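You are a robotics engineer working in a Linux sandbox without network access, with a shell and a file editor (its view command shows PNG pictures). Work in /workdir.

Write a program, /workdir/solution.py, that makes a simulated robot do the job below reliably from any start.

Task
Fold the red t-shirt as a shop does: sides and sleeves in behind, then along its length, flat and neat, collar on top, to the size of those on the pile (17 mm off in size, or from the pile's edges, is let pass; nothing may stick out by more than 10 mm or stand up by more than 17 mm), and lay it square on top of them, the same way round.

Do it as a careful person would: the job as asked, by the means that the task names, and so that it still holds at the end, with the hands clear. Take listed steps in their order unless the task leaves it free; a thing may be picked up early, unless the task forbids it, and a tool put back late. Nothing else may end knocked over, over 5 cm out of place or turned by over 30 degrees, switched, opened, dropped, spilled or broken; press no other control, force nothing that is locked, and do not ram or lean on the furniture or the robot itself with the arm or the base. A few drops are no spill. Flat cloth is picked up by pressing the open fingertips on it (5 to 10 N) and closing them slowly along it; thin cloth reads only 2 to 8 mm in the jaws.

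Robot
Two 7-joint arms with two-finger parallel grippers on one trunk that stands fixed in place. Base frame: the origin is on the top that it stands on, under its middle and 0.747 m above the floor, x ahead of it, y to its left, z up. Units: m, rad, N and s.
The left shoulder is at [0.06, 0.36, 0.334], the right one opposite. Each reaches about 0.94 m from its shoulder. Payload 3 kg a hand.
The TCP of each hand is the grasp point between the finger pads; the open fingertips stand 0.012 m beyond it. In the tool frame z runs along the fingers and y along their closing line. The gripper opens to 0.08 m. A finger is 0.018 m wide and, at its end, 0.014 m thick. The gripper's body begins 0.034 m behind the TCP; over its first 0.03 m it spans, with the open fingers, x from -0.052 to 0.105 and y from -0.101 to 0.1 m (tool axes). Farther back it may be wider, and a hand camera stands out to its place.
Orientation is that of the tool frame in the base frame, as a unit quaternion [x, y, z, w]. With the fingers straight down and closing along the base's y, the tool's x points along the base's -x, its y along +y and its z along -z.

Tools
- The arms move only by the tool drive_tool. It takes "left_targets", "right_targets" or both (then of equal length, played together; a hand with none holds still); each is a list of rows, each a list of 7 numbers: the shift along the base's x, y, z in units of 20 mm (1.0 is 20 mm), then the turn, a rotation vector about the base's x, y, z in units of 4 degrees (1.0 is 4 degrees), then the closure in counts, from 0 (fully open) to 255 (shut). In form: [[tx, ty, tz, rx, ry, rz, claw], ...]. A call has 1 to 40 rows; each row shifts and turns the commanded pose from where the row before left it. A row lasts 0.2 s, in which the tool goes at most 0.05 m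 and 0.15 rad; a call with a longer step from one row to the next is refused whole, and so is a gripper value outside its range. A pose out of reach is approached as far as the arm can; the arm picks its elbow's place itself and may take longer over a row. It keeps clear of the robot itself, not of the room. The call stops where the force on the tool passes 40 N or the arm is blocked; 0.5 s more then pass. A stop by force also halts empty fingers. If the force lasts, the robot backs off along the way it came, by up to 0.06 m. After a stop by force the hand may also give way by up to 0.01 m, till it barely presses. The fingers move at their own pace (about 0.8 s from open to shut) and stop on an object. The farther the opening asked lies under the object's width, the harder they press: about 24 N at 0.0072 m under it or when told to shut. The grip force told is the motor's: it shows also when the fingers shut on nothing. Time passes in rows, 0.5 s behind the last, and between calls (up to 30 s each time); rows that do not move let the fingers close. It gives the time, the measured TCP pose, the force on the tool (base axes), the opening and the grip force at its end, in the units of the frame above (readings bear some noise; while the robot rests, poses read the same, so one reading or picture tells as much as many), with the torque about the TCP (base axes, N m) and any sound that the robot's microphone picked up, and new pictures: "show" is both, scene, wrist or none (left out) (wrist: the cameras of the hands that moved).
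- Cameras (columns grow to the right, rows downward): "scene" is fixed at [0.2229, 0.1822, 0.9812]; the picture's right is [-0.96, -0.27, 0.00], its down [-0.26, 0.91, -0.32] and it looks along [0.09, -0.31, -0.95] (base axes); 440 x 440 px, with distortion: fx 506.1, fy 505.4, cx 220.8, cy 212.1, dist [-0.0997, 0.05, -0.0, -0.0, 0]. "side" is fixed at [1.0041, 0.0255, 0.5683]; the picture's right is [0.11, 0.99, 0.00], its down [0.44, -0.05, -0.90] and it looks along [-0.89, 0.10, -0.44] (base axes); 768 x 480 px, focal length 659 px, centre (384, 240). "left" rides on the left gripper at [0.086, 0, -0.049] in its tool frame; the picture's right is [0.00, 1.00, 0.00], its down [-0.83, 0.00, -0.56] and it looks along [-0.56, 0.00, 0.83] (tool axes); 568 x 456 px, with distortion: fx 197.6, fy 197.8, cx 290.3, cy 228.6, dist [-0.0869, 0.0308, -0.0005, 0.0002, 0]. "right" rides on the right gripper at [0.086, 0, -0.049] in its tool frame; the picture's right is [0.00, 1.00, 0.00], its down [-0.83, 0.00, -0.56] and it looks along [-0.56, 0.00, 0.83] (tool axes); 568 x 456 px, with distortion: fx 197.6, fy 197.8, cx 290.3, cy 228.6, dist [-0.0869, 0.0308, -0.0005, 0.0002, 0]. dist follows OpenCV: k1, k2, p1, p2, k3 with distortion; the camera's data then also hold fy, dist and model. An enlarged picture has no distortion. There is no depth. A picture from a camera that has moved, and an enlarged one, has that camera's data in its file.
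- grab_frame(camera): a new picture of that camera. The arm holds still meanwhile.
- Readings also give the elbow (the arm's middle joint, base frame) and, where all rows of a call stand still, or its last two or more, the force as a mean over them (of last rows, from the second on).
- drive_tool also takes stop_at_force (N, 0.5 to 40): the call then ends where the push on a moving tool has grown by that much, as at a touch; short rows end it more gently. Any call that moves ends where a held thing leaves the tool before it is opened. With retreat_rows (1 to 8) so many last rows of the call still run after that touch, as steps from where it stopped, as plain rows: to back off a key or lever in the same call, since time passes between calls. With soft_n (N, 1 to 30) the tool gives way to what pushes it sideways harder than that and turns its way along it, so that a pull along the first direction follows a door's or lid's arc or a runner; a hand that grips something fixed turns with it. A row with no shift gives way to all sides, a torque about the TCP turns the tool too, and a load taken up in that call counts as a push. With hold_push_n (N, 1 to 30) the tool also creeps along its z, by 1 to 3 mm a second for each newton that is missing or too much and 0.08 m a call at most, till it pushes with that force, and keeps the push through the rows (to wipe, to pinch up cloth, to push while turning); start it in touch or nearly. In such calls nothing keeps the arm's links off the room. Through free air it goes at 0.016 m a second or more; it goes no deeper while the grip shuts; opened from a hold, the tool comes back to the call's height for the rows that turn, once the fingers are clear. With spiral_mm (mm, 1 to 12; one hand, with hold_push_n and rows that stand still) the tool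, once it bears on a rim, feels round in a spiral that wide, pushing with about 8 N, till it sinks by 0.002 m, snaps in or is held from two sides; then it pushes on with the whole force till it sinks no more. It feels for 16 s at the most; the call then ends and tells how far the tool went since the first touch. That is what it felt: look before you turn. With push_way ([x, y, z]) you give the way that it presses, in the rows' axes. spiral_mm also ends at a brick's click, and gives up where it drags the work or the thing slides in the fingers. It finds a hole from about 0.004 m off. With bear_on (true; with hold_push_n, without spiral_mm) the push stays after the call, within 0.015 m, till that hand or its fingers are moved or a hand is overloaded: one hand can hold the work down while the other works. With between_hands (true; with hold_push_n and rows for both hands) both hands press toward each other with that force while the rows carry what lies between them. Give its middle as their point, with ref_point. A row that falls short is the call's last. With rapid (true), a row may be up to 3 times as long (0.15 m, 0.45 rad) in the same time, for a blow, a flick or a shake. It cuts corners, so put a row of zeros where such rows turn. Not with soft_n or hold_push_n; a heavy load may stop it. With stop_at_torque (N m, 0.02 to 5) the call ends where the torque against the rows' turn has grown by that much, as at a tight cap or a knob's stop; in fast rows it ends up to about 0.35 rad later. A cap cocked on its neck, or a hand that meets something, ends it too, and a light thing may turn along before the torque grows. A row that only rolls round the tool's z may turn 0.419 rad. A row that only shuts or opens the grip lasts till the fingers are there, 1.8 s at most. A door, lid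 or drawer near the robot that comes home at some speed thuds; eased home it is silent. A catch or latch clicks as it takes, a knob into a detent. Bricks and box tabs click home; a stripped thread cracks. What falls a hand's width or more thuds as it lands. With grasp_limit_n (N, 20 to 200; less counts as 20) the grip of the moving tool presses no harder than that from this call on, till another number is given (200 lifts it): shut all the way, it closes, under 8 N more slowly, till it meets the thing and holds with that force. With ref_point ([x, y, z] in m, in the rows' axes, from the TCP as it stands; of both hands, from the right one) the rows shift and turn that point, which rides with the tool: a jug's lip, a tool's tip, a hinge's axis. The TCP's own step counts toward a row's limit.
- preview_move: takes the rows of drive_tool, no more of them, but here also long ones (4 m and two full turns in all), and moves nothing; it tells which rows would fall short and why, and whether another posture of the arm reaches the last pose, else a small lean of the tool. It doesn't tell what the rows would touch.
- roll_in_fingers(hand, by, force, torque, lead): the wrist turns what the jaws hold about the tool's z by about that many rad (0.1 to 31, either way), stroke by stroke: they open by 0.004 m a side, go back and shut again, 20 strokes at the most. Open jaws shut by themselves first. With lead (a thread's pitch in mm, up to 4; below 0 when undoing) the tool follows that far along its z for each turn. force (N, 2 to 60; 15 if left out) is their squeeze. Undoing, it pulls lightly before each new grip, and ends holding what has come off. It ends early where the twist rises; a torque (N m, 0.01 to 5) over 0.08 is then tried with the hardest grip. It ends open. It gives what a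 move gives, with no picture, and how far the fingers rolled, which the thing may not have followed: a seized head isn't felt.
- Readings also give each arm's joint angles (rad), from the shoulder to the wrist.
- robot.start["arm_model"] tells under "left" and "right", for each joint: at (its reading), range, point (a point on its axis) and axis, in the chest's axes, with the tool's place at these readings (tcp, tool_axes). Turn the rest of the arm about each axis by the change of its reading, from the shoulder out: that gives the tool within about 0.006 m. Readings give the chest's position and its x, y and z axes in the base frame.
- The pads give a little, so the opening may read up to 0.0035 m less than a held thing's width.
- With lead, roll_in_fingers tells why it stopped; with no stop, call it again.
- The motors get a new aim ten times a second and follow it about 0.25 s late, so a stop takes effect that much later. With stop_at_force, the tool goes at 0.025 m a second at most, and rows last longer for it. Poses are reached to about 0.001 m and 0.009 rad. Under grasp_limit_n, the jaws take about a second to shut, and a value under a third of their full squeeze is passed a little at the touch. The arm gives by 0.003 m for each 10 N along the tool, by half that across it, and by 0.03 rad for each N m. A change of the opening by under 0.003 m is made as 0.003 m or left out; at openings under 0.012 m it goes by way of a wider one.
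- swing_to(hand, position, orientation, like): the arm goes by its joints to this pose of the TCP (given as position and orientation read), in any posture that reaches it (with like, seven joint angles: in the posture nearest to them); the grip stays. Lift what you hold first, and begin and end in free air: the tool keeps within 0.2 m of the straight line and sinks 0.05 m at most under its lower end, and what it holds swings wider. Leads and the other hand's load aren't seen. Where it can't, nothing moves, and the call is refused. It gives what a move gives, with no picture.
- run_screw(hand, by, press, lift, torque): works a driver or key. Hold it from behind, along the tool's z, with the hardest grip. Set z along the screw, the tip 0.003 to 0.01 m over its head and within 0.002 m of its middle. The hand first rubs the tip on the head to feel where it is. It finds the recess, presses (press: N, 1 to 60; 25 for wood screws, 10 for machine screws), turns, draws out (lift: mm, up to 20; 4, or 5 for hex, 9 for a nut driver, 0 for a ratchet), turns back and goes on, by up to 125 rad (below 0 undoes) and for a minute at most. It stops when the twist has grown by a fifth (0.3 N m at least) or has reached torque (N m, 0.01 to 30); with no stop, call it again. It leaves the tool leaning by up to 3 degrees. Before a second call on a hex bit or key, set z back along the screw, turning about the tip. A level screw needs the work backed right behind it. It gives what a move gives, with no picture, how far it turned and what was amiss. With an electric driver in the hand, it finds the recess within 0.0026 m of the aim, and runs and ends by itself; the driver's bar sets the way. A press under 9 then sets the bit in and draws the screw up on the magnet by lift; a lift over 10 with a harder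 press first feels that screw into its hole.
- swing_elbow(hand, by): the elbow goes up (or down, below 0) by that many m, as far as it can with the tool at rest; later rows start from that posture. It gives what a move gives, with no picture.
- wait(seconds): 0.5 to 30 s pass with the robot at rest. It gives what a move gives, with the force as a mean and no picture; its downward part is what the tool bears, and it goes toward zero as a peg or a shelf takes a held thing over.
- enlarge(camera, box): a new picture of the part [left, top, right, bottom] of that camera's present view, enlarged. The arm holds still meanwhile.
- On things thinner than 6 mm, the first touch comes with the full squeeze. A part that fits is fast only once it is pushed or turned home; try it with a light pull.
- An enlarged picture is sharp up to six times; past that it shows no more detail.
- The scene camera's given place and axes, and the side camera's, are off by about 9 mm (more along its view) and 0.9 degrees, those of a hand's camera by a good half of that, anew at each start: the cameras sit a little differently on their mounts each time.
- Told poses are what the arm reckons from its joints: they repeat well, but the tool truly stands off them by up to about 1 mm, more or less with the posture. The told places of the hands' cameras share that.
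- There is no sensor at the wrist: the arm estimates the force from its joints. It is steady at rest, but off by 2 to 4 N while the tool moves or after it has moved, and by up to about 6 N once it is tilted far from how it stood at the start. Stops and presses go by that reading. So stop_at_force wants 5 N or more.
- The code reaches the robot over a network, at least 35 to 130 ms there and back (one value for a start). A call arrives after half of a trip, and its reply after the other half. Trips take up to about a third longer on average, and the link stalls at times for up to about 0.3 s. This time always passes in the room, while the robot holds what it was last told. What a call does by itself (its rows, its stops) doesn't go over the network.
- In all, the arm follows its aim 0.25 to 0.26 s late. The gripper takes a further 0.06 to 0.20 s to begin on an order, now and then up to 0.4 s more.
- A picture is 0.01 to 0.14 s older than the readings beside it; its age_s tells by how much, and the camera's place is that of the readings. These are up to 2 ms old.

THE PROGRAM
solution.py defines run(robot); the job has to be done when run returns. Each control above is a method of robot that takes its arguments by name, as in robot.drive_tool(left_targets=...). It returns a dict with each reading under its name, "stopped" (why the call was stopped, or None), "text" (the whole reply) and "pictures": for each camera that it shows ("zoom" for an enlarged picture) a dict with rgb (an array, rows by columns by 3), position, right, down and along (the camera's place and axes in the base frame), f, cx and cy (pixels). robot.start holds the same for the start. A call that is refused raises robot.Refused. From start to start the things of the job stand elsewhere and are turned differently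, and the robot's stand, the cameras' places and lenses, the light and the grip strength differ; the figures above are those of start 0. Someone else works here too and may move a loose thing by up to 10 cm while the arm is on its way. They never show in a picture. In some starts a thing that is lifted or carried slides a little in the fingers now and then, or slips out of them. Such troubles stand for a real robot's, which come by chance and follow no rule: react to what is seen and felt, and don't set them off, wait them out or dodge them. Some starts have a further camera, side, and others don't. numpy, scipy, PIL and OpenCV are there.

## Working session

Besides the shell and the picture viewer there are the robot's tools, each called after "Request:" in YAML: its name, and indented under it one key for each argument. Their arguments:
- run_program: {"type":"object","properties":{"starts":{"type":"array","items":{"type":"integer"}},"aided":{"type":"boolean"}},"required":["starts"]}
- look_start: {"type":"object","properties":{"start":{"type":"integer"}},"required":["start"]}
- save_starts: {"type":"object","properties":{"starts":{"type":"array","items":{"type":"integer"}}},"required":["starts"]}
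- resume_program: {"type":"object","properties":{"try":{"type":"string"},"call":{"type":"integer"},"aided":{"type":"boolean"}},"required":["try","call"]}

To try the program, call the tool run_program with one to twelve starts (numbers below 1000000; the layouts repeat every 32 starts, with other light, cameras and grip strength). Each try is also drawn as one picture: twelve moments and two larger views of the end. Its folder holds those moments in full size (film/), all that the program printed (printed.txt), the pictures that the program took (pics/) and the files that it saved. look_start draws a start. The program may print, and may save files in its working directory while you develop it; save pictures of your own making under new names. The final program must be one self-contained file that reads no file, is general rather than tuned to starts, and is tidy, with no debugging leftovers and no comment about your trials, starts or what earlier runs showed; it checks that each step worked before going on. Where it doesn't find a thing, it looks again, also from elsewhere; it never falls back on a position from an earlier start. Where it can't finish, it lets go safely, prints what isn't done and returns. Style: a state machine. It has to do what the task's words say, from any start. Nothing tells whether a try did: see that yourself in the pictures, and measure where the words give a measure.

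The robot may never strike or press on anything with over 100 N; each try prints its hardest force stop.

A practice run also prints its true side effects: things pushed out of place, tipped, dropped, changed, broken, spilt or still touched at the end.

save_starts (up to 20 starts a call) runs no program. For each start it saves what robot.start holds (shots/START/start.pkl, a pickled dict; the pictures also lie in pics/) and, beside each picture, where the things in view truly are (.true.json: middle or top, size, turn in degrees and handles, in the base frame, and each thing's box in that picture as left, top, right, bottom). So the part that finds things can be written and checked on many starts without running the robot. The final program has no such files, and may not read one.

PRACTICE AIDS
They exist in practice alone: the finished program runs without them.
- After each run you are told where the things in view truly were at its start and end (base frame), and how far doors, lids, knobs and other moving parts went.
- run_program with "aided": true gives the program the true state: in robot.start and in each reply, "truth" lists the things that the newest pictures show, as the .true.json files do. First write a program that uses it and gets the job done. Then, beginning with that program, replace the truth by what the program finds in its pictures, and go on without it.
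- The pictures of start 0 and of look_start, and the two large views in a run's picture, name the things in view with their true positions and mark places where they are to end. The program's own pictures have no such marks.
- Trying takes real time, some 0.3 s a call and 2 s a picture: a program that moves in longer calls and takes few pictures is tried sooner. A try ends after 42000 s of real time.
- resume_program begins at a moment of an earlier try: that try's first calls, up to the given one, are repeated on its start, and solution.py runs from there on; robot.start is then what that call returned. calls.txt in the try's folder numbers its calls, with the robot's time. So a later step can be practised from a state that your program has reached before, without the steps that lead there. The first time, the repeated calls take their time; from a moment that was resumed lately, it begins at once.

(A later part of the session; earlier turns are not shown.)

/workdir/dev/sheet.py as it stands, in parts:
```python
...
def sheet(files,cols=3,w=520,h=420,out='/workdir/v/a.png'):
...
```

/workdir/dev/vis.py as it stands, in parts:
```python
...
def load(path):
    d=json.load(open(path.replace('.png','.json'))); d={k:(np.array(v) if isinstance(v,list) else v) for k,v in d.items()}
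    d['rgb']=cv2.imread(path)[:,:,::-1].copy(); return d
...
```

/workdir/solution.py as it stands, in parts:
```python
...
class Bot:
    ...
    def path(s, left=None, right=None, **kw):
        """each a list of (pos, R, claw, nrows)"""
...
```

View /workdir/v/a.png

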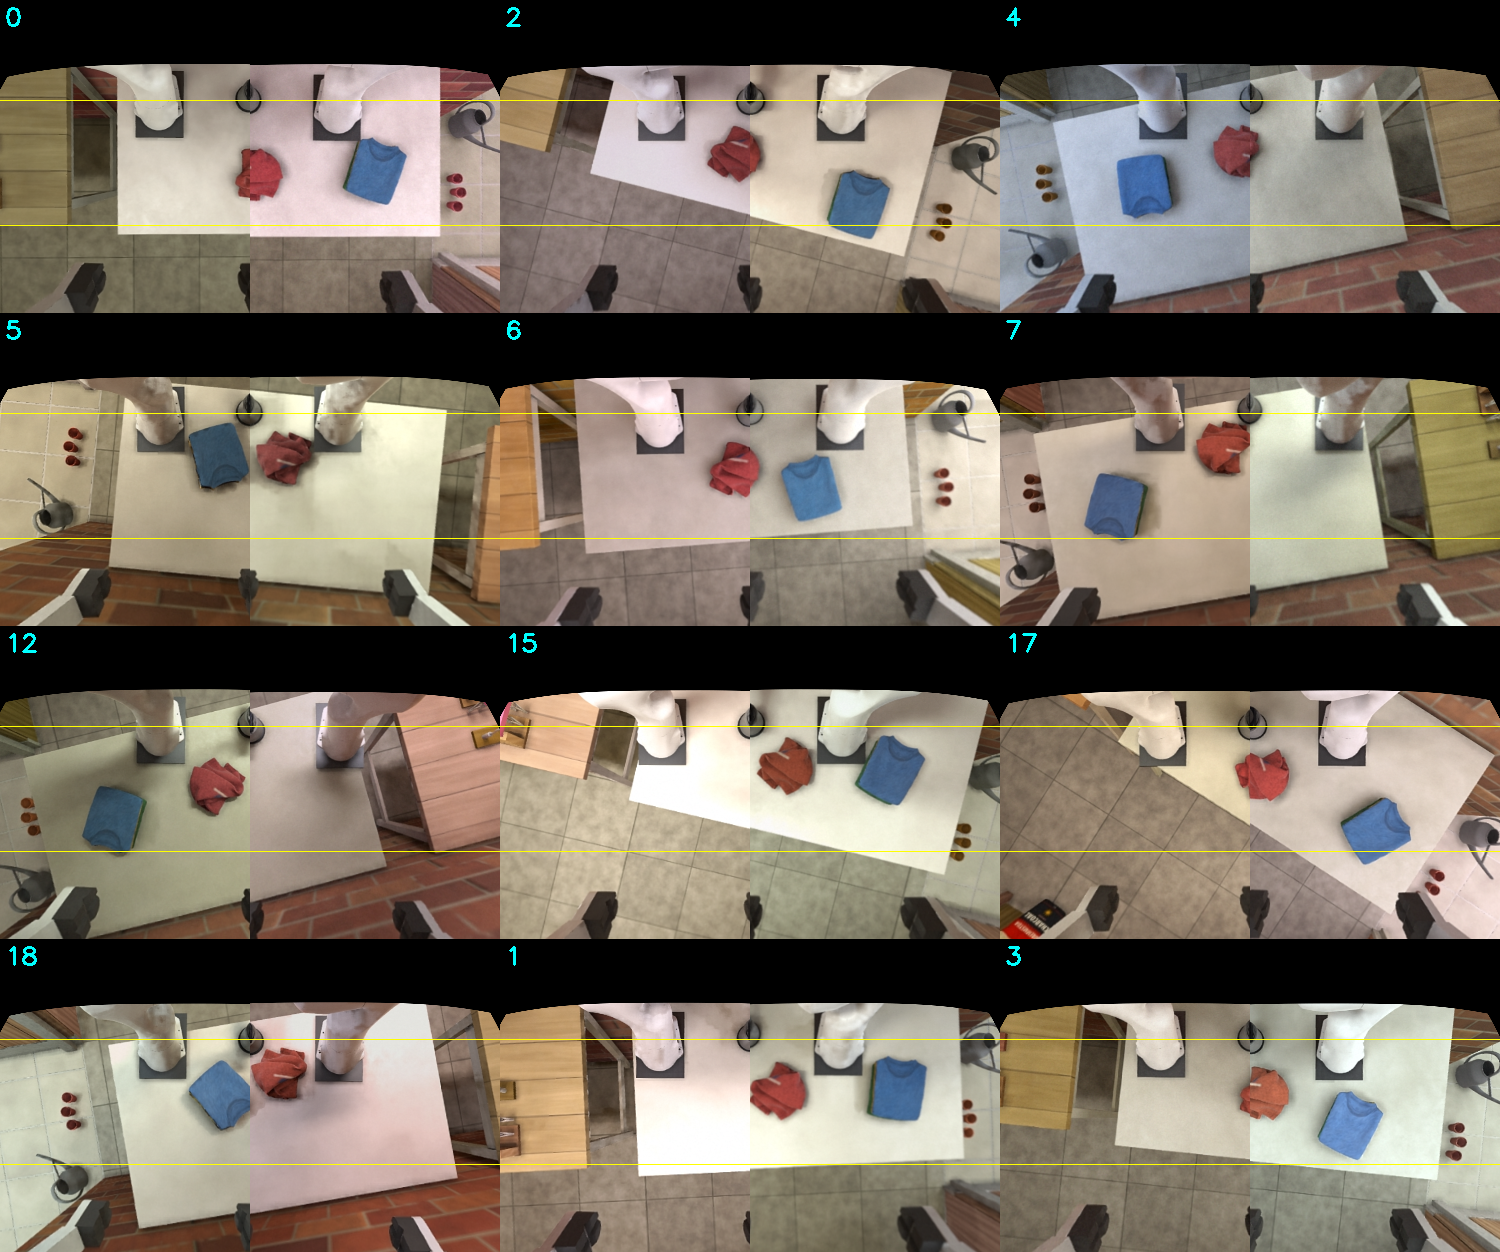

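```bash
cd /workdir/dev; cat > m00_head.py <<'E'
import math

import cv2
import numpy as np
from scipy import ndimage, optimize
from scipy.spatial.transform import Rotation

HANDS = ("left", "right")
OTHER = {"left": "right", "right": "left"}
SIDE = {"left": 1.0, "right": -1.0}
UP = np.array([0.0, 0.0, 1.0])
SHUT = 255


class Trouble(Exception):
    """A step did not work out; the message says what is amiss."""


class NoWay(Trouble):
    """A planned move is out of reach or not clear."""


def unit(v):
    v = np.asarray(v, float)
    return v / max(np.linalg.norm(v), 1e-9)


def norm(v):
    return float(np.linalg.norm(v))


def perp(v):
    return np.array([-v[1], v[0]])


def heading(v):
    return math.degrees(math.atan2(v[1], v[0]))


def direction(degrees):
    return np.array([math.cos(math.radians(degrees)), math.sin(math.radians(degrees))])


def wrap(degrees):
    return (degrees + 180.0) % 360.0 - 180.0


def at(xy, z):
    return np.array([xy[0], xy[1], z], float)


def turn(rotvec):
    return cv2.Rodrigues(np.asarray(rotvec, float))[0]


def turn_between(a, b):
    """Rotation vector that takes the orientation a to b."""
    return Rotation.from_matrix(b @ a.T).as_rotvec()


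def tool(yaw=0.0, lean=(0.0, 0.0)):
    """Fingers down, closing across the heading yaw, with the hand camera behind them.

    lean is the way, in the table's plane, that the wrist is tipped; its length is the angle in degrees.
    """
    upright = turn(UP * math.radians(yaw)) @ np.diag([-1.0, 1.0, -1.0])
    return turn(np.radians([-lean[1], lean[0], 0.0])) @ upright


def claw_for(opening):
    return int(round(SHUT * (1.0 - opening / 0.08)))

E
cat > m10_motion.py <<'E'

# ----------------------------------------------------------------------------------------------
# Arms: kinematics, clearance and motion
# ----------------------------------------------------------------------------------------------

# Balls round the wrist, gripper, camera and fingers, in the tool frame: x, y, z, radius.
HAND_BALLS = np.array([
    [0, 0, -0.235, 0.055], [0, 0, -0.185, 0.055], [0, 0, -0.13, 0.062],
    [0, 0.07, -0.068, 0.038], [0, -0.07, -0.068, 0.038], [0, 0.025, -0.068, 0.038],
    [0, -0.025, -0.068, 0.038], [-0.032, 0, -0.066, 0.026], [0.05, 0, -0.08, 0.025],
    [0.086, 0, -0.058, 0.025], [0, 0.03, -0.015, 0.024], [0, -0.03, -0.015, 0.024]])
LINK_RADII = np.array([0.085, 0.075, 0.07, 0.07, 0.07, 0.068, 0.068, 0.068, 0.065,
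                       0.052, 0.052, 0.052, 0.052, 0.052, 0.052])
BALL_RADII = np.concatenate([LINK_RADII, HAND_BALLS[:, 3]])
FIRST_MOVING_BALL, FIRST_HAND_BALL = 4, len(LINK_RADII)
# The camera mast on the robot's stand, as balls: x, y, z, radius.
MAST_BALLS = np.array([[0, 0, 0.03, 0.06], [0.03, 0, 0.09, 0.04]]
                      + [[-0.02 - 0.1 * z, 0, z, 0.04] for z in np.arange(0.12, 1.0, 0.06)])


class Arm:
    """Kinematics of one arm, from the model that the robot tells."""

    def __init__(self, model, chest):
        self.zero = np.array(model["at"])
        self.limits = np.array(model["range"])
        self.points = np.array(model["point"]) + chest
        self.axes = np.array([unit(a) for a in model["axis"]])
        self.tcp = np.array(model["tcp"]) + chest
        self.frame = Rotation.from_matrix(np.array(model["tool_axes"]).T).as_matrix()
        self.foot = self.points[0, :2]

    def forward(self, q):
        rot, shift = np.eye(3), np.zeros(3)
        points, axes = np.empty((7, 3)), np.empty((7, 3))
        for i in range(7):
            points[i], axes[i] = rot @ self.points[i] + shift, rot @ self.axes[i]
            step = turn(axes[i] * (q[i] - self.zero[i]))
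            rot, shift = step @ rot, step @ (shift - points[i]) + points[i]
        return rot @ self.tcp + shift, rot @ self.frame, points, axes

    def follow(self, q, pos, rot, rounds=3):
        """Joint angles after a short move by the least joint motion, and the error left."""
        miss = 0.0
        for _ in range(rounds):
            p, r, points, axes = self.forward(q)
            error = np.concatenate([pos - p, cv2.Rodrigues(rot @ r.T)[0].ravel()])
            miss = norm(error)
            if miss < 5e-4:
                break
            arm = p - points
            jac = np.vstack([(axes[:, [1, 2, 0]] * arm[:, [2, 0, 1]] - axes[:, [2, 0, 1]] * arm[:, [1, 2, 0]]).T, axes.T])
            q = q + jac.T @ np.linalg.solve(jac @ jac.T + 1e-4 * np.eye(6), error)
        return q, miss

    def slack(self, q):
        """How far the joints are from their ends (rad); a stretched elbow counts as an end."""
        return min(float(np.min(np.minimum(q - self.limits[:, 0], self.limits[:, 1] - q))), q[3] - 0.75)

    def balls(self, q):
        p, r, pts, ax = self.forward(q)
        shoulder, elbow, wrist = pts[1], pts[3], pts[4]
        fore = unit(ax[4] * np.sign(ax[4] @ (wrist - elbow)))
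        links = [at(shoulder, 0.08), at(shoulder, 0.2), shoulder + 0.055 * ax[1], shoulder - 0.055 * ax[1],
                 (shoulder + pts[2]) / 2, pts[2] * 0.8 + shoulder * 0.2, elbow + 0.045 * ax[3],
                 elbow - 0.045 * ax[3], wrist - 0.27 * fore]
        links += [wrist - back * fore + side * ax[5] for back, wide in ((0.17, 0.05), (0.085, 0.065), (0.0, 0.065))
                  for side in (wide, -wide)]
        return np.vstack([links, p + HAND_BALLS[:, :3] @ r.T])


def ball_gap(a, radii_a, b, radii_b):
    return float((np.linalg.norm(a[:, None] - b[None], axis=2) - radii_a[:, None] - radii_b[None]).min())


class Way:
    """A waypoint of one hand. What is left out stays as it was; rows=0 takes as few as the speed allows."""

    def __init__(self, pos=None, rot=None, claw=None, rows=0, speed=0.24):
        self.pos, self.rot, self.claw, self.rows, self.speed = pos, rot, claw, rows, speed


class Pose:
    """What a hand is told (place, orientation, closure) and the joint angles that go with it."""

    def __init__(self, pos, rot, claw, q):
        self.pos, self.rot, self.claw, self.q = pos, rot, claw, q


class Body:
    """Moves the hands along waypoints, after checking reach and clearance on the model."""

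    def __init__(self, robot):
        self.robot = robot
        self.last = robot.start
        chest = np.array(robot.start["chest position"])
        self.arms = {h: Arm(robot.start["arm_model"][h], chest) for h in HANDS}
        self.walls = [(np.array([-1.0, 0.0]), 0.2)]
        self.aim = {}
        for hand in HANDS:
            self.aim[hand] = Pose(None, None, 0 if self.opening(hand) > 0.02 else SHUT, None)
        self.take_reading(robot.start, HANDS)

    def pos(self, hand):
        return np.array(self.last[hand + "_position"])

    def opening(self, hand):
        return self.last[hand + "_opening"]

    def force(self, hand):
        return np.array(self.last[hand + "_ft_force"])

    def take_reading(self, reply, reset=()):
        self.last = reply
        for hand in HANDS:
            aim = self.aim[hand]
            pos, rot = aim.pos, aim.rot
            if hand in reset:
                pos, rot = self.pos(hand), Rotation.from_quat(reply[hand + "_orientation"]).as_matrix()
            self.aim[hand] = Pose(pos, rot, aim.claw, np.array(reply[hand + "_joint angles"]))

    def room_gap(self, hand, balls):
        """Least gap between one arm and the walls, the mast and its own column."""
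        moving, radii = balls[FIRST_MOVING_BALL:], BALL_RADII[FIRST_MOVING_BALL:]
        gaps = [float((far - moving[:, :2] @ normal - radii).min()) for normal, far in self.walls]
        gaps.append(ball_gap(moving, radii, MAST_BALLS[:, :3], MAST_BALLS[:, 3]))
        gaps.append(ball_gap(balls[FIRST_HAND_BALL:], BALL_RADII[FIRST_HAND_BALL:], balls[:4], BALL_RADII[:4]))
        return min(gaps)

    @staticmethod
    def spread(pose, ways):
        """One pose for each row."""
        poses = []
        for way in ways:
            pos = pose.pos if way.pos is None else np.asarray(way.pos, float)
            rot = pose.rot if way.rot is None else way.rot
            claw = pose.claw if way.claw is None else way.claw
            spin = turn_between(pose.rot, rot)
            count = max(way.rows, 1, math.ceil(norm(pos - pose.pos) / (0.2 * way.speed) - 1e-6),
                        math.ceil(norm(spin) / (0.6 * max(way.speed, 0.24))))
            poses += [Pose(pose.pos + (pos - pose.pos) * i / count, turn(spin * i / count) @ pose.rot, claw, None)
                      for i in range(1, count + 1)]
            pose = poses[-1]
        return poses

    def plan(self, ways, start=None, gap=0.008):
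        """Rows for the hands named in ways, with the joint angles foreseen. Raises NoWay."""
        start = start or self.aim
        rows = {h: self.spread(start[h], w) for h, w in ways.items()}
        length = max(len(r) for r in rows.values())
        joints = {h: start[h].q for h in HANDS}
        balls = {h: self.arms[h].balls(joints[h]) for h in HANDS}
        least_room = {h: min(gap, self.room_gap(h, balls[h]) - 0.002) for h in HANDS}
        least_slack = {h: min(0.04, self.arms[h].slack(joints[h]) - 0.01) for h in HANDS}
        least_apart = min(gap, ball_gap(balls["left"], BALL_RADII, balls["right"], BALL_RADII) - 0.002)
        for i in range(length):
            for hand, poses in rows.items():
                if i >= len(poses):
                    poses.append(poses[-1])
                    continue
                arm = self.arms[hand]
                joints[hand], miss = arm.follow(joints[hand], poses[i].pos, poses[i].rot, 4)
                poses[i].q = joints[hand]
                if miss > 0.004 or arm.slack(joints[hand]) < least_slack[hand]:
                    raise NoWay(f"the {hand} hand cannot reach {np.round(poses[i].pos, 2)}")
                balls[hand] = arm.balls(joints[hand])
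                if self.room_gap(hand, balls[hand]) < least_room[hand]:
                    raise NoWay(f"the {hand} arm has no room at {np.round(poses[i].pos, 2)}")
            if ball_gap(balls["left"], BALL_RADII, balls["right"], BALL_RADII) < least_apart:
                raise NoWay("the arms would meet")
        return rows

    def foresee(self, ways, start=None, gap=0.008):
        """The poses of both hands after these waypoints. Raises NoWay."""
        start = start or self.aim
        rows = self.plan(ways, start, gap)
        return {h: rows[h][-1] if h in rows else start[h] for h in HANDS}

    def move(self, ways, **options):
        """Drives the hands along the waypoints. Gives the reason where the move was stopped, else None."""
        rows = self.plan(ways)
        length = len(next(iter(rows.values())))
        for first in range(0, length, 40):
            targets, rapid = {}, False
            for hand, poses in rows.items():
                before, part = self.aim[hand], []
                for pose in poses[first:first + 40]:
                    shift, spin = pose.pos - before.pos, turn_between(before.rot, pose.rot)
                    rapid = rapid or norm(shift) > 0.0495 or norm(spin) > 0.148
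                    part.append([*map(float, shift / 0.02), *map(float, np.degrees(spin) / 4), int(pose.claw)])
                    before = pose
                targets[hand + "_targets"] = part
                self.aim[hand] = before
            extra = {k: v for k, v in options.items() if k != "show" or first + 40 >= length}
            if rapid:
                extra["rapid"] = True
            reply = self.robot.drive_tool(**targets, **extra)
            unsure = reply["stopped"] or "hold_push_n" in options or "out of reach" in reply["text"]
            self.take_reading(reply, tuple(rows) if unsure else ())
            if reply["stopped"]:
                return reply["stopped"]
        return None

    def wait(self, seconds):
        self.take_reading(self.robot.wait(seconds=seconds))

E
cat > x_dev.py <<'E'

# ---- development helpers (not part of the final program) ----
import time, pickle
class Spy:
    """logs every call"""
    def __init__(s, robot):
        s._r=robot; s.start=robot.start; s.Refused=robot.Refused; s.n=0; s.t0=time.time(); s.T=None; s.log=[]
        s._see(robot.start)
    def _see(s,r):
        for t in r.get('truth') or []:
            if t['name']=='red t-shirt': s.T=t
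    def __getattr__(s,name):
        f=getattr(s._r,name)
        def g(**kw):
            r=f(**kw); s.n+=1; s._see(r)
            e={k:v for k,v in r.items() if k not in('pictures',)}; e['call']=name; e['n']=s.n; e['kw']=kw; e['wall']=time.time()-s.t0
            s.log.append(e); pickle.dump(s.log,open('log.pkl','wb'))
            for c,p in (r.get('pictures') or {}).items():
                d={k:v for k,v in p.items() if k!='rgb'}; d['jpg']=cv2.imencode('.png',p['rgb'][:,:,::-1])[1]; d['kw']={k:v for k,v in kw.items() if 'targets' not in k}
                pickle.dump(d,open(f'p{s.n:03d}_{c}.pkl','wb'))
            if r.get('stopped') and 'as much as was asked' not in r['stopped']: note('STOP',s.n,r['stopped'])
            for x in r['text'].split('\n'):
                if 'leant' in x or 'out of reach' in x or 'sound' in x: note('TEXT',s.n,x)
            return r
        return g
_notes=[]
def note(*a):
    _notes.append(' '.join(str(np.round(x,3).tolist()) if isinstance(x,(np.ndarray,float)) else str(x) for x in a)); open('notes.txt','w').write('\n'.join(_notes)+'\n')
def rep(b,tag):
    r=b.robot; l=b.last; T=r.T
    note(f'#{r.n}',tag,'t',l['t'],'w',round(time.time()-r.t0),*[f"| {h[0]} {np.round(l[h+'_position'],3).tolist()} F{l[h+'_ft_force']} o{l[h+'_opening']}" for h in HANDS])
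    if T: note('     ',T['own_corners'],T['neck'],T['lies_open'],T['top_z'])
    return T
E
cat > e6.py <<'E'
def run(robot):
    robot=Spy(robot); b=Body(robot)
    try: go(robot,b)
    except Trouble as e: note('TROUBLE',e); print(e)
def go(robot,b):
    T=robot.T; c=np.array(T['centre']); zt=min(p[2] for p in T['own_corners'])-0.002
    X=0.37
    def pinch(h,p,yaw,op=0.05,other=None):
        w={h:[Way(at(p,zt+0.12),tool(yaw),claw_for(op)),Way(at(p,zt+0.03))]}
        b.move(w)
        b.move({h:[Way(at(p,zt),speed=0.025)]},stop_at_force=6,show='wrist'); rep(b,'touch')
        q=b.pos(h)
        b.move({h:[Way(q-0.001*UP,claw=SHUT),Way(rows=2),Way(q+0.05*UP,rows=2)]},show='wrist'); rep(b,'shut')
    def view(h,p,z=0.33):
        b.move({h:[Way(at(p,z),tool(0,(30,0)))]},show='both'); robot.enlarge(camera=h,box=[110,70,470,360]); return rep(b,'view')
    b.move({'left':[Way([0.42,0.35,0.33],tool(0))],'right':[Way(at(c,0.16),tool(0),claw_for(0.06)),Way(at(c,zt+0.05))]})
    b.move({'right':[Way(claw=SHUT),Way(rows=1),Way(at(c,0.2)),Way([X,0.1,0.36]),Way([X,0.08,0.28]),Way([X,-0.25,0.12])]})
    T=view('left',[X,0.1])
    oc=np.array(T['own_corners']); i=np.argmax(oc[:,1]); p=oc[i,:2]; p=p+0.015*unit(b.pos('right')[:2]-p); note('tip',i)
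    pinch('left',p,-90,0.04)
    b.move({'right':[Way(claw=0),Way([0.42,-0.45,0.3],tool(0))]})
    b.move({'left':[Way([X,0,0.3],tool(-30)),Way([X,-0.2,0.58]),Way(rows=1)]},show='both'); rep(b,'hang')
    b.move({'left':[Way([X,-0.2,0.48]),Way([X+0.02,0.27,0.1])]})
    T=view('right',[X,-0.15])
    oc=np.array(T['own_corners']); j=np.argmin(oc[:,1]); p=oc[j,:2]; L=norm(oc[j]-b.pos('left')); p=p+0.015*unit(b.pos('left')[:2]-p); note('tip',j,L)
    pinch('right',p,90,0.04)
    D=norm(b.pos('left')-b.pos('right'))
    b.move({h:[Way([0.45,SIDE[h]*D/2,0.42],tool(0),rows=12),Way(rows=2)] for h in HANDS},show='both'); rep(b,'diag'); robot.grab_frame(camera='side')
    b.move({h:[Way([0.55,SIDE[h]*D/2,0.3],rows=4),Way([0.36,SIDE[h]*D/2,0.1],rows=6),Way([0.33,SIDE[h]*D/2,0.09],rows=2)] for h in HANDS},show='both'); rep(b,'laid')
    robot.grab_frame(camera='side')
    if i>=2 and j<2: free,keep,k='left','right',1-j
    elif j>=2 and i<2: free,keep,k='right','left',1-i
    else: return
    b.move({free:[Way(claw=0),Way(b.pos(free)+0.15*UP)]})
    T=view(free,[0.40,SIDE[free]*0.06],0.38)
    oc=np.array(T['own_corners']); p=oc[k,:2]; d=unit(np.array(T['centre'])[:2]-p); p=p+0.015*d
    pinch(free,p,0,0.04)
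    b.move({h:[Way([0.45,SIDE[h]*0.125,0.55],tool(-SIDE[h]*60),rows=14),Way(rows=2)] for h in HANDS},show='both'); rep(b,'hem'); robot.grab_frame(camera='side')
    b.move({h:[Way([0.58,SIDE[h]*0.125,0.42],rows=4),Way([0.2,SIDE[h]*0.125,0.08],rows=12),Way([0.16,SIDE[h]*0.125,0.03],rows=3)] for h in HANDS},show='both'); rep(b,'laid')
    b.move({h:[Way(claw=0),Way(b.pos(h)+0.1*UP),Way([0.38,SIDE[h]*0.3,0.35],tool(0))] for h in HANDS})
    view('left',[0.36,0.0],0.4); robot.grab_frame(camera='side')
E
cat m00_head.py m10_motion.py x_dev.py e6.py > ../solution.py
cat > fake.py <<'E'
"""kinematic stand-in for dry runs"""
import pickle, numpy as np, json
from scipy.spatial.transform import Rotation
class Fake:
    class Refused(Exception): pass
    def __init__(s,S,start=0):
        s.S=S; s.start=pickle.load(open(f'/workdir/shots/{start}/start.pkl','rb'))
        s.start['truth']=json.load(open(f'/workdir/shots/{start}/pics/000_scene.true.json'))['things']
        s.l={k:v for k,v in s.start.items() if k not in('pictures','arm_model')}
        s.arms={h:S.Arm(s.start['arm_model'][h],np.array(s.start['chest position'])) for h in S.HANDS}
    def drive_tool(s,**kw):
        l=dict(s.l); n=0
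        for h in s.S.HANDS:
            rows=kw.get(h+'_targets')
            if not rows: continue
            p=np.array(l[h+'_position']); R=Rotation.from_quat(l[h+'_orientation']).as_matrix(); q=np.array(l[h+'_joint angles'])
            for r in rows:
                p=p+np.array(r[:3])*0.02; R=s.S.turn(np.radians(r[3:6])*4)@R; q,_=s.arms[h].follow(q,p,R,5)
            l[h+'_position']=list(p); l[h+'_orientation']=list(Rotation.from_matrix(R).as_quat()); l[h+'_joint angles']=list(q); l[h+'_opening']=max(0.002,0.08*(1-rows[-1][6]/255)); n=len(rows)
        l['t']=round(l['t']+0.5+0.2*n,1); l['text']=''; s.l=l; return l
    def enlarge(s,**kw): return s.l
    def grab_frame(s,**kw): return s.l
    def wait(s,**kw): return s.l
E
mkdir -p /tmp/w; cd /tmp/w; python3 - <<'E'
import sys; sys.path[:0]=['/workdir','/workdir/dev']
import solution as S, fake
for st in (0,4,7,22,1,23):
    f=fake.Fake(S,st)
    class F2(fake.Fake):
        def drive_tool(s,**kw):
            l=super().drive_tool(**kw); s.k=getattr(s,'k',0)+1
            oc=[[.3,0,0],[.3,0,0],[.3,-.1,0],[.37,.05,0]] if s.k<7 else [[.37,-.22,0],[.5,-.1,0],[.3,-.1,0],[.37,.25,0]]
            l['truth']=[dict(name='red t-shirt',own_corners=oc,centre=[.37,0,0],neck=0,lies_open=0,top_z=0)]; return l
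    S._notes.clear(); S.run(F2(S,st)); print(st,S._notes[-2][:100])
E
```

```text
the left hand cannot reach [ 0.37 -0.2   0.58]
0       [[0.3, 0, 0], [0.3, 0, 0], [0.3, -0.1, 0], [0.37, 0.05, 0]] 0 0 0
the right hand cannot reach [ 0.21 -0.06  0.12]Traceback (most recent call last):
  File "<stdin>", line 10, in <module>
IndexError: list index out of range
```

```bash
cd /tmp/w; python3 - <<'E'
import sys; sys.path[:0]=['/workdir','/workdir/dev']
import solution as S, fake, numpy as np
from solution import *
np.set_printoptions(precision=3,suppress=True,linewidth=150)
f=fake.Fake(S,4); b=Body(f); a=b.arms['right']
q=b.aim['right'].q; print(q)
for P in b.spread(b.aim['right'],[Way([.212,-.065,.16],tool(0)),Way([.212,-.065,.05])]):
    q,m=a.follow(q,P.pos,P.rot,4); print(P.pos,q,round(m,4),round(a.slack(q),3))
E
```

```text
[-0.061 -0.346  0.023  2.618  0.01   0.869 -0.045]
[ 0.437 -0.341  0.256] [-0.02  -0.416  0.071  2.714  0.041  0.843  0.02 ] 0.0 0.323
[ 0.409 -0.307  0.244] [ 0.032 -0.48   0.127  2.799  0.082  0.821  0.09 ] 0.0 0.238
[ 0.381 -0.272  0.232] [ 0.098 -0.533  0.189  2.871  0.136  0.8    0.168] 0.0 0.166
[ 0.353 -0.238  0.22 ] [ 0.175 -0.57   0.258  2.927  0.199  0.778  0.253] 0.0001 0.11
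[ 0.325 -0.203  0.208] [ 0.262 -0.584  0.333  2.965  0.268  0.752  0.346] 0.0001 0.071
[ 0.296 -0.169  0.196] [ 0.349 -0.57   0.414  2.984  0.338  0.717  0.446] 0.0001 0.053
[ 0.268 -0.134  0.184] [ 0.427 -0.529  0.501  2.981  0.4    0.674  0.551] 0.0001 0.056
[ 0.24  -0.1    0.172] [ 0.484 -0.462  0.595  2.958  0.444  0.622  0.66 ] 0.0001 0.079
[ 0.212 -0.065  0.16 ] [ 0.51  -0.376  0.698  2.917  0.456  0.566  0.78 ] 0.0001 0.12
[ 0.212 -0.065  0.123] [ 0.434 -0.212  0.768  2.928  0.391  0.394  0.827] 0.0 0.109
[ 0.212 -0.065  0.087] [ 0.262 -0.011  0.843  2.931  0.039  0.218  1.068] 0.0001 0.106
[ 0.212 -0.065  0.05 ] [ 0.353  0.215  0.536  2.849 -0.798  0.153  1.671] 0.0001 0.187
```

```bash
cd /workdir/dev; python3 - <<'E'
s=open('e6.py').read()
s=s.replace("Way([X,0,0.3],tool(-30)),Way([X,-0.2,0.58]),Way(rows=1)]","Way([X,0,0.3],tool(-30)),Way([X,-0.2,0.58],tool(-30,(-15,30))),Way(rows=1)]")
s=s.replace("Way([X+0.02,0.27,0.1])]","Way([X+0.04,0.25,0.1],tool(-30))]")
s=s.replace("Way([X,-0.25,0.12])]","Way([X+0.04,-0.24,0.12])]")
open('e6.py','w').write(s)
E
cat m00_head.py m10_motion.py x_dev.py e6.py > ../solution.py
cat > /tmp/w/dry.py <<'E'
import sys; sys.path[:0]=['/workdir','/workdir/dev']
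import solution as S, fake
for st in (0,24,23,31,9,8,13,25):
    class F2(fake.Fake):
        def drive_tool(s,**kw):
            l=super().drive_tool(**kw); s.k=getattr(s,'k',0)+1
            oc=[[.3,0,0],[.3,0,0],[.3,-.1,0],[.37,.05,0]] if s.k<7 else [[.37,-.22,0],[.5,-.1,0],[.3,-.1,0],[.37,.25,0]]
            l['truth']=[dict(name='red t-shirt',own_corners=oc,centre=[.37,0,0],neck=0,lies_open=0,top_z=0)]; return l
    S._notes.clear(); S.run(F2(S,st)); print(st,[x[:30] for x in S._notes if x[0]=='#'][-1:])
E
cd /tmp/w; python3 dry.py
```

```text
the left hand cannot reach [0.33 0.23 0.09]
0 ['#16 diag t 36.6 w 0 | l [0.45,']
the left hand cannot reach [0.33 0.23 0.09]
24 ['#16 diag t 36.8 w 0 | l [0.45,']
the left hand cannot reach [0.33 0.23 0.09]
23 ['#16 diag t 36.6 w 0 | l [0.45,']
the left hand cannot reach [0.33 0.23 0.09]
31 ['#16 diag t 36.6 w 0 | l [0.45,']
the left hand cannot reach [0.33 0.23 0.09]
9 ['#16 diag t 36.6 w 0 | l [0.45,']
the left hand cannot reach [0.33 0.23 0.09]
8 ['#16 diag t 36.8 w 0 | l [0.45,']
the left hand cannot reach [0.33 0.23 0.09]
13 ['#16 diag t 37.0 w 0 | l [0.45,']
the left hand cannot reach [0.33 0.23 0.09]
25 ['#16 diag t 37.0 w 0 | l [0.45,']
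```

```bash
cd /workdir/dev; python3 - <<'E'
s=open('e6.py').read()
s=s.replace("Way([0.36,SIDE[h]*D/2,0.1],rows=6)","Way([0.36,SIDE[h]*D/2,0.1],tool(0,(20,0)),rows=6)")
s=s.replace("Way([0.2,SIDE[h]*0.125,0.08],rows=12),Way([0.16,SIDE[h]*0.125,0.03],rows=3)","Way([0.22,SIDE[h]*0.125,0.08],tool(-SIDE[h]*60,(30,0)),rows=12),Way([0.19,SIDE[h]*0.125,0.04],rows=3)")
s=s.replace("Way(b.pos(h)+0.1*UP),Way([0.38,SIDE[h]*0.3,0.35],tool(0))","Way(b.pos(h)+[0.05,0,0.1]),Way([0.45,SIDE[h]*0.3,0.35],tool(0))")
s=s.replace("Way(b.pos(free)+0.15*UP)","Way(b.pos(free)+[0.05,0,0.15])")
open('e6.py','w').write(s)
E
cat m00_head.py m10_motion.py x_dev.py e6.py > ../solution.py; cd /tmp/w; python3 dry.py 2>&1 | head -4
```

```text
0 ['#31 view t 61.0 w 0 | l [0.36,']
24 ['#31 view t 61.2 w 0 | l [0.36,']
23 ['#31 view t 61.0 w 0 | l [0.36,']
31 ['#31 view t 61.0 w 0 | l [0.36,']
```

Request:
run_program:
  starts: [0,24,23,31,9,25]
  aided: true

```text
start 0: the program ran to its end; ended at 44 s after 19 calls; force stops 0; side effects: red tee is still touched; picture: runs/009_start0/film.png
truly, at the start (base frame, m): red t-shirt middle [0.292, 0.045, 0.014], its own corners (two of the hem, then the upper outer ends) [[0.328, 0.087, -0.004], [0.291, 0.038, -0.006], [0.236, 0.087, -0.006], [0.38, -0.041, -0.006]], the middle of its top edge [0.265, -0.006, -0.005], 22% lying open; folded blue t-shirt middle [0.279, 0.497, 0.045], turned 71.0 degrees; folded yellow t-shirt middle [0.271, 0.503, 0.023], turned 72.0 degrees; folded green t-shirt middle [0.275, 0.494, 0.003], turned 70.0 degrees
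truly, at the end (base frame, m): red t-shirt middle [0.415, -0.001, 0.02], its own corners (two of the hem, then the upper outer ends) [[0.558, 0.151, -0.083], [0.569, -0.149, -0.076], [0.316, -0.215, 0.094], [0.308, 0.217, 0.083]], the middle of its top edge [0.323, -0.001, 0.001], 57% lying open; folded blue t-shirt middle [0.279, 0.497, 0.045], turned 71.0 degrees; folded green t-shirt middle [0.275, 0.494, 0.003], turned 70.0 degrees; folded yellow t-shirt middle [0.271, 0.503, 0.023], turned 72.0 degrees

start 24: the program ran to its end; ended at 12 s after 4 calls; force stops 0; side effects: red tee is still touched; picture: runs/009_start24/film.png
truly, at the start (base frame, m): red t-shirt middle [0.301, 0.054, 0.014], its own corners (two of the hem, then the upper outer ends) [[0.356, 0.063, -0.004], [0.296, 0.05, -0.006], [0.287, 0.123, -0.006], [0.312, -0.068, -0.006]], the middle of its top edge [0.248, 0.033, -0.005], 22% lying open; folded blue t-shirt middle [0.287, 0.447, 0.045], turned 60.0 degrees; folded green t-shirt middle [0.284, 0.442, 0.003], turned 58.0 degrees
truly, at the end (base frame, m): red t-shirt middle [0.387, -0.164, 0.036], its own corners (two of the hem, then the upper outer ends) [[0.441, -0.066, -0.006], [0.393, -0.137, 0.013], [0.422, -0.082, 0.007], [0.395, -0.055, -0.006]], the middle of its top edge [0.35, -0.09, 0.016], 21% lying open
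the arms would meet

start 23: the program ran to its end; ended at 71 s after 32 calls; force stops 0; side effects: none; picture: runs/009_start23/film.png
truly, at the start (base frame, m): red t-shirt middle [0.286, 0.034, 0.022], its own corners (two of the hem, then the upper outer ends) [[0.335, 0.061, 0.003], [0.282, 0.028, 0.002], [0.249, 0.094, 0.001], [0.337, -0.078, 0.001]], the middle of its top edge [0.242, -0.004, 0.002], 22% lying open; folded blue t-shirt middle [0.35, 0.544, 0.052], turned 91.0 degrees
truly, at the end (base frame, m): red t-shirt middle [0.375, -0.018, 0.0], its own corners (two of the hem, then the upper outer ends) [[0.158, 0.137, 0.014], [0.195, -0.09, 0.016], [0.484, -0.181, -0.012], [0.51, 0.121, 0.011]], the middle of its top edge [0.498, -0.03, -0.076], 73% lying open

start 31: the program ran to its end; ended at 52 s after 22 calls; force stops 0; side effects: red tee is still touched; picture: runs/009_start31/film.png
truly, at the start (base frame, m): red t-shirt middle [0.301, 0.019, 0.016], its own corners (two of the hem, then the upper outer ends) [[0.357, 0.013, -0.003], [0.295, 0.016, -0.004], [0.305, 0.089, -0.005], [0.28, -0.103, -0.004]], the middle of its top edge [0.244, 0.012, -0.004], 22% lying open; folded blue t-shirt middle [0.38, 0.415, 0.046], turned 80.0 degrees; folded yellow t-shirt middle [0.368, 0.418, 0.025], turned 81.0 degrees; folded green t-shirt middle [0.376, 0.414, 0.004], turned 79.0 degrees
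truly, at the end (base frame, m): red t-shirt middle [0.378, 0.031, 0.008], its own corners (two of the hem, then the upper outer ends) [[0.426, -0.053, -0.004], [0.317, -0.18, 0.087], [0.519, 0.012, -0.086], [0.299, 0.205, -0.005]], the middle of its top edge [0.425, 0.188, -0.004], 50% lying open
the arms would meet

start 9: the program ran to its end; ended at 71 s after 32 calls; force stops 0; side effects: none; picture: runs/009_start9/film.png
truly, at the start (base frame, m): red t-shirt middle [0.252, 0.116, 0.019], its own corners (two of the hem, then the upper outer ends) [[0.302, 0.139, 0.0], [0.248, 0.11, -0.001], [0.219, 0.178, -0.002], [0.296, 0.001, -0.001]], the middle of its top edge [0.206, 0.081, -0.001], 22% lying open; folded blue t-shirt middle [0.193, 0.572, 0.049], turned 83.0 degrees; folded yellow t-shirt middle [0.183, 0.578, 0.028], turned 84.0 degrees; folded green t-shirt middle [0.189, 0.574, 0.007], turned 82.0 degrees
truly, at the end (base frame, m): red t-shirt middle [0.372, -0.033, -0.009], its own corners (two of the hem, then the upper outer ends) [[0.161, 0.139, 0.008], [0.157, -0.133, 0.019], [0.465, -0.265, -0.02], [0.509, 0.112, -0.024]], the middle of its top edge [0.478, -0.053, -0.105], 73% lying open

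start 25: the program ran to its end; ended at 45 s after 19 calls; force stops 0; side effects: red tee is still touched; picture: runs/009_start25/film.png
truly, at the start (base frame, m): red t-shirt middle [0.249, 0.093, 0.016], its own corners (two of the hem, then the upper outer ends) [[0.301, 0.112, -0.003], [0.244, 0.087, -0.004], [0.221, 0.157, -0.004], [0.283, -0.026, -0.004]], the middle of its top edge [0.2, 0.061, -0.004], 22% lying open; folded blue t-shirt middle [0.299, 0.39, 0.046], turned 105.0 degrees; folded yellow t-shirt middle [0.287, 0.386, 0.025], turned 106.0 degrees; folded green t-shirt middle [0.294, 0.381, 0.005], turned 103.0 degrees
truly, at the end (base frame, m): red t-shirt middle [0.418, -0.008, 0.008], its own corners (two of the hem, then the upper outer ends) [[0.533, 0.144, -0.115], [0.555, -0.156, -0.109], [0.312, -0.218, 0.09], [0.314, 0.217, 0.084]], the middle of its top edge [0.291, -0.01, -0.004], 60% lying open; folded blue t-shirt middle [0.299, 0.39, 0.046], turned 105.0 degrees; folded yellow t-shirt middle [0.287, 0.386, 0.025], turned 106.0 degrees; folded green t-shirt middle [0.294, 0.381, 0.005], turned 103.0 degrees
```

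```bash
cd /workdir/runs; cut -c1-170 009_start0/notes.txt; for d in 009*; do echo $d $(grep -E "^tip|STOP|TEXT|TROU" $d/notes.txt | cut -c1-90) $(tail -2 $d/notes.txt | cut -c1-25); done
```

```text
#4 view t 10.8 w 137 | l [0.37, 0.1, 0.33] F[0.7, 1.9, 1.8] o0.08 | r [0.41, -0.24, 0.12] F[-1.7, 0.0, -1.1] o0.0051
      [[0.452, -0.057, 0.003], [0.367, -0.14, 0.032], [0.319, -0.136, -0.006], [0.4, -0.019, -0.005]] [0.363, -0.138, -0.001] 0.2 0.13
tip 3
#6 touch t 16.0 w 201 | l [0.402, -0.035, 0.008] F[1.9, 0.6, 4.4] o0.0402 | r [0.41, -0.24, 0.12] F[-2.3, -0.4, -1.6] o0.0051
      [[0.453, -0.057, 0.003], [0.367, -0.14, 0.032], [0.319, -0.136, -0.006], [0.401, -0.019, -0.006]] [0.363, -0.138, -0.001] 0.2 0.13
#7 shut t 17.6 w 224 | l [0.401, -0.034, 0.057] F[2.0, 1.2, -0.3] o0.0039 | r [0.41, -0.24, 0.12] F[-2.3, -0.4, -1.6] o0.0051
      [[0.437, -0.054, 0.014], [0.364, -0.139, 0.035], [0.319, -0.136, -0.006], [0.401, -0.017, 0.043]] [0.363, -0.135, 0.005] 0.18 0.13
#9 hang t 24.5 w 326 | l [0.369, -0.2, 0.579] F[-1.3, 3.3, 0.1] o0.0035 | r [0.42, -0.451, 0.3] F[-0.7, 1.8, -1.0] o0.0796
      [[0.395, -0.163, 0.257], [0.373, -0.2, 0.101], [0.452, -0.288, 0.142], [0.359, -0.2, 0.56]] [0.341, -0.257, 0.366] 0.12 0.588
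#12 view t 30.6 w 423 | l [0.409, 0.251, 0.1] F[2.3, -0.4, 0.9] o0.0035 | r [0.37, -0.15, 0.331] F[-0.5, -1.0, 1.2] o0.0796
      [[0.389, 0.063, -0.006], [0.383, -0.158, -0.006], [0.49, -0.188, 0.012], [0.394, 0.259, 0.086]] [0.372, 0.039, 0.013] 0.37 0.1
tip 2 0.455
#14 touch t 35.7 w 499 | l [0.409, 0.251, 0.1] F[1.4, -0.3, 1.1] o0.0035 | r [0.488, -0.173, 0.009] F[-1.4, -0.6, 2.0] o0.0394
      [[0.389, 0.063, -0.006], [0.383, -0.158, -0.006], [0.484, -0.191, 0.006], [0.394, 0.259, 0.086]] [0.372, 0.039, 0.013] 0.37 0.1
#15 shut t 37.3 w 529 | l [0.409, 0.251, 0.1] F[1.5, -0.4, 1.0] o0.0035 | r [0.488, -0.173, 0.059] F[0.1, -0.2, -0.5] o0.0039
      [[0.389, 0.063, -0.006], [0.384, -0.158, -0.006], [0.486, -0.188, 0.058], [0.394, 0.259, 0.086]] [0.376, 0.036, 0.011] 0.36 0.1
#16 diag t 40.8 w 594 | l [0.449, 0.216, 0.42] F[1.0, -0.2, 0.2] o0.0035 | r [0.449, -0.216, 0.42] F[-0.9, -0.2, -2.2] o0.0039
      [[0.461, 0.158, 0.1], [0.473, -0.142, 0.09], [0.435, -0.214, 0.419], [0.432, 0.216, 0.406]] [0.448, -0.001, 0.332] 0.14 0.426
#18 laid t 44.0 w 643 | l [0.329, 0.217, 0.09] F[2.5, 0.3, 0.9] o0.0035 | r [0.329, -0.216, 0.09] F[-0.7, -0.2, 0.2] o0.0039
      [[0.552, 0.152, -0.084], [0.554, -0.149, -0.079], [0.316, -0.215, 0.094], [0.308, 0.217, 0.083]] [0.324, -0.001, 0.001] 0.54 0.099
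009_start0 tip 3 tip 2 0.455 #18 laid t 44.0 w 643 | l [[0.552, 0.152, -0.
009_start23 tip 0 tip 2 0.42 #31 view t 70.6 w 878 | l [[0.158, 0.137, 0.0
009_start24 tip 3 TROUBLE the arms would meet tip 3 TROUBLE the arms would me
009_start25 tip 3 tip 2 0.461 #18 laid t 44.5 w 638 | l [[0.544, 0.145, -0.
009_start31 tip 3 tip 1 0.386 TROUBLE the arms would meet [[0.426, -0.053, -0 TROUBLE the arms would me
009_start9 tip 0 tip 2 0.375 #31 view t 71.1 w 918 | l [[0.161, 0.139, 0.0
```

```bash
cd /workdir/runs; cat > /workdir/dev/pk.py <<'E'
import sys,pickle,cv2,glob,numpy as np
sys.path.insert(0,'/workdir/dev')
def loadp(f):
    d=pickle.load(open(f,'rb')); d['rgb']=cv2.imdecode(d.pop('jpg'),1)[:,:,::-1].copy(); return d
if __name__=='__main__':
    from sheet import sheet
    ims=[]
    for f in sys.argv[4:]:
        im=loadp(f)['rgb'][:,:,::-1].copy(); cv2.putText(im,f[-30:-4],(4,18),0,0.6,(0,255,255),1); ims.append(im)
    sheet(ims,int(sys.argv[1]),int(sys.argv[2]),int(sys.argv[3]))
E
ls 009_start9/*.pkl | xargs -n1 basename | tr '\n' ' '; python3 ../dev/pk.py 3 520 400 009_start0/p012_zoom.pkl 009_start0/p017_side.pkl 009_start0/p019_side.pkl 009_start9/p021_zoom.pkl 009_start9/p027_side.pkl 009_start9/p031_zoom.pkl 009_start23/p021_zoom.pkl 009_start23/p031_zoom.pkl 009_start23/p032_side.pkl
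```

```text
log.pkl p003_left.pkl p003_scene.pkl p004_zoom.pkl p006_left.pkl p007_left.pkl p009_left.pkl p009_scene.pkl p011_right.pkl p011_scene.pkl p012_zoom.pkl p014_right.pkl p015_right.pkl p016_left.pkl p016_right.pkl p016_scene.pkl p017_side.pkl p018_left.pkl p018_right.pkl p018_scene.pkl p019_side.pkl p021_right.pkl p021_scene.pkl p022_zoom.pkl p024_right.pkl p025_right.pkl p026_left.pkl p026_right.pkl p026_scene.pkl p027_side.pkl p028_left.pkl p028_right.pkl p028_scene.pkl p030_left.pkl p030_scene.pkl p031_zoom.pkl p032_side.pkl Traceback (most recent call last):
  File "/workdir/runs/../dev/pk.py", line 9, in <module>
    im=loadp(f)['rgb'][:,:,::-1].copy(); cv2.putText(im,f[-30:-4],(4,18),0,0.6,(0,255,255),1); ims.append(im)
       ~~~~~^^^
  File "/workdir/runs/../dev/pk.py", line 4, in loadp
    d=pickle.load(open(f,'rb')); d['rgb']=cv2.imdecode(d.pop('jpg'),1)[:,:,::-1].copy(); return d
                  ~~~~^^^^^^^^
FileNotFoundError: [Errno 2] No such file or directory: '009_start9/p021_zoom.pkl'
```

```bash
cd /workdir/runs; python3 ../dev/pk.py 3 520 400 009_start0/p012_zoom.pkl 009_start0/p017_side.pkl 009_start0/p019_side.pkl 009_start9/p022_zoom.pkl 009_start9/p027_side.pkl 009_start9/p031_zoom.pkl 009_start23/p022_zoom.pkl 009_start23/p031_zoom.pkl 009_start23/p032_side.pkl
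```

```text
(no output)
```

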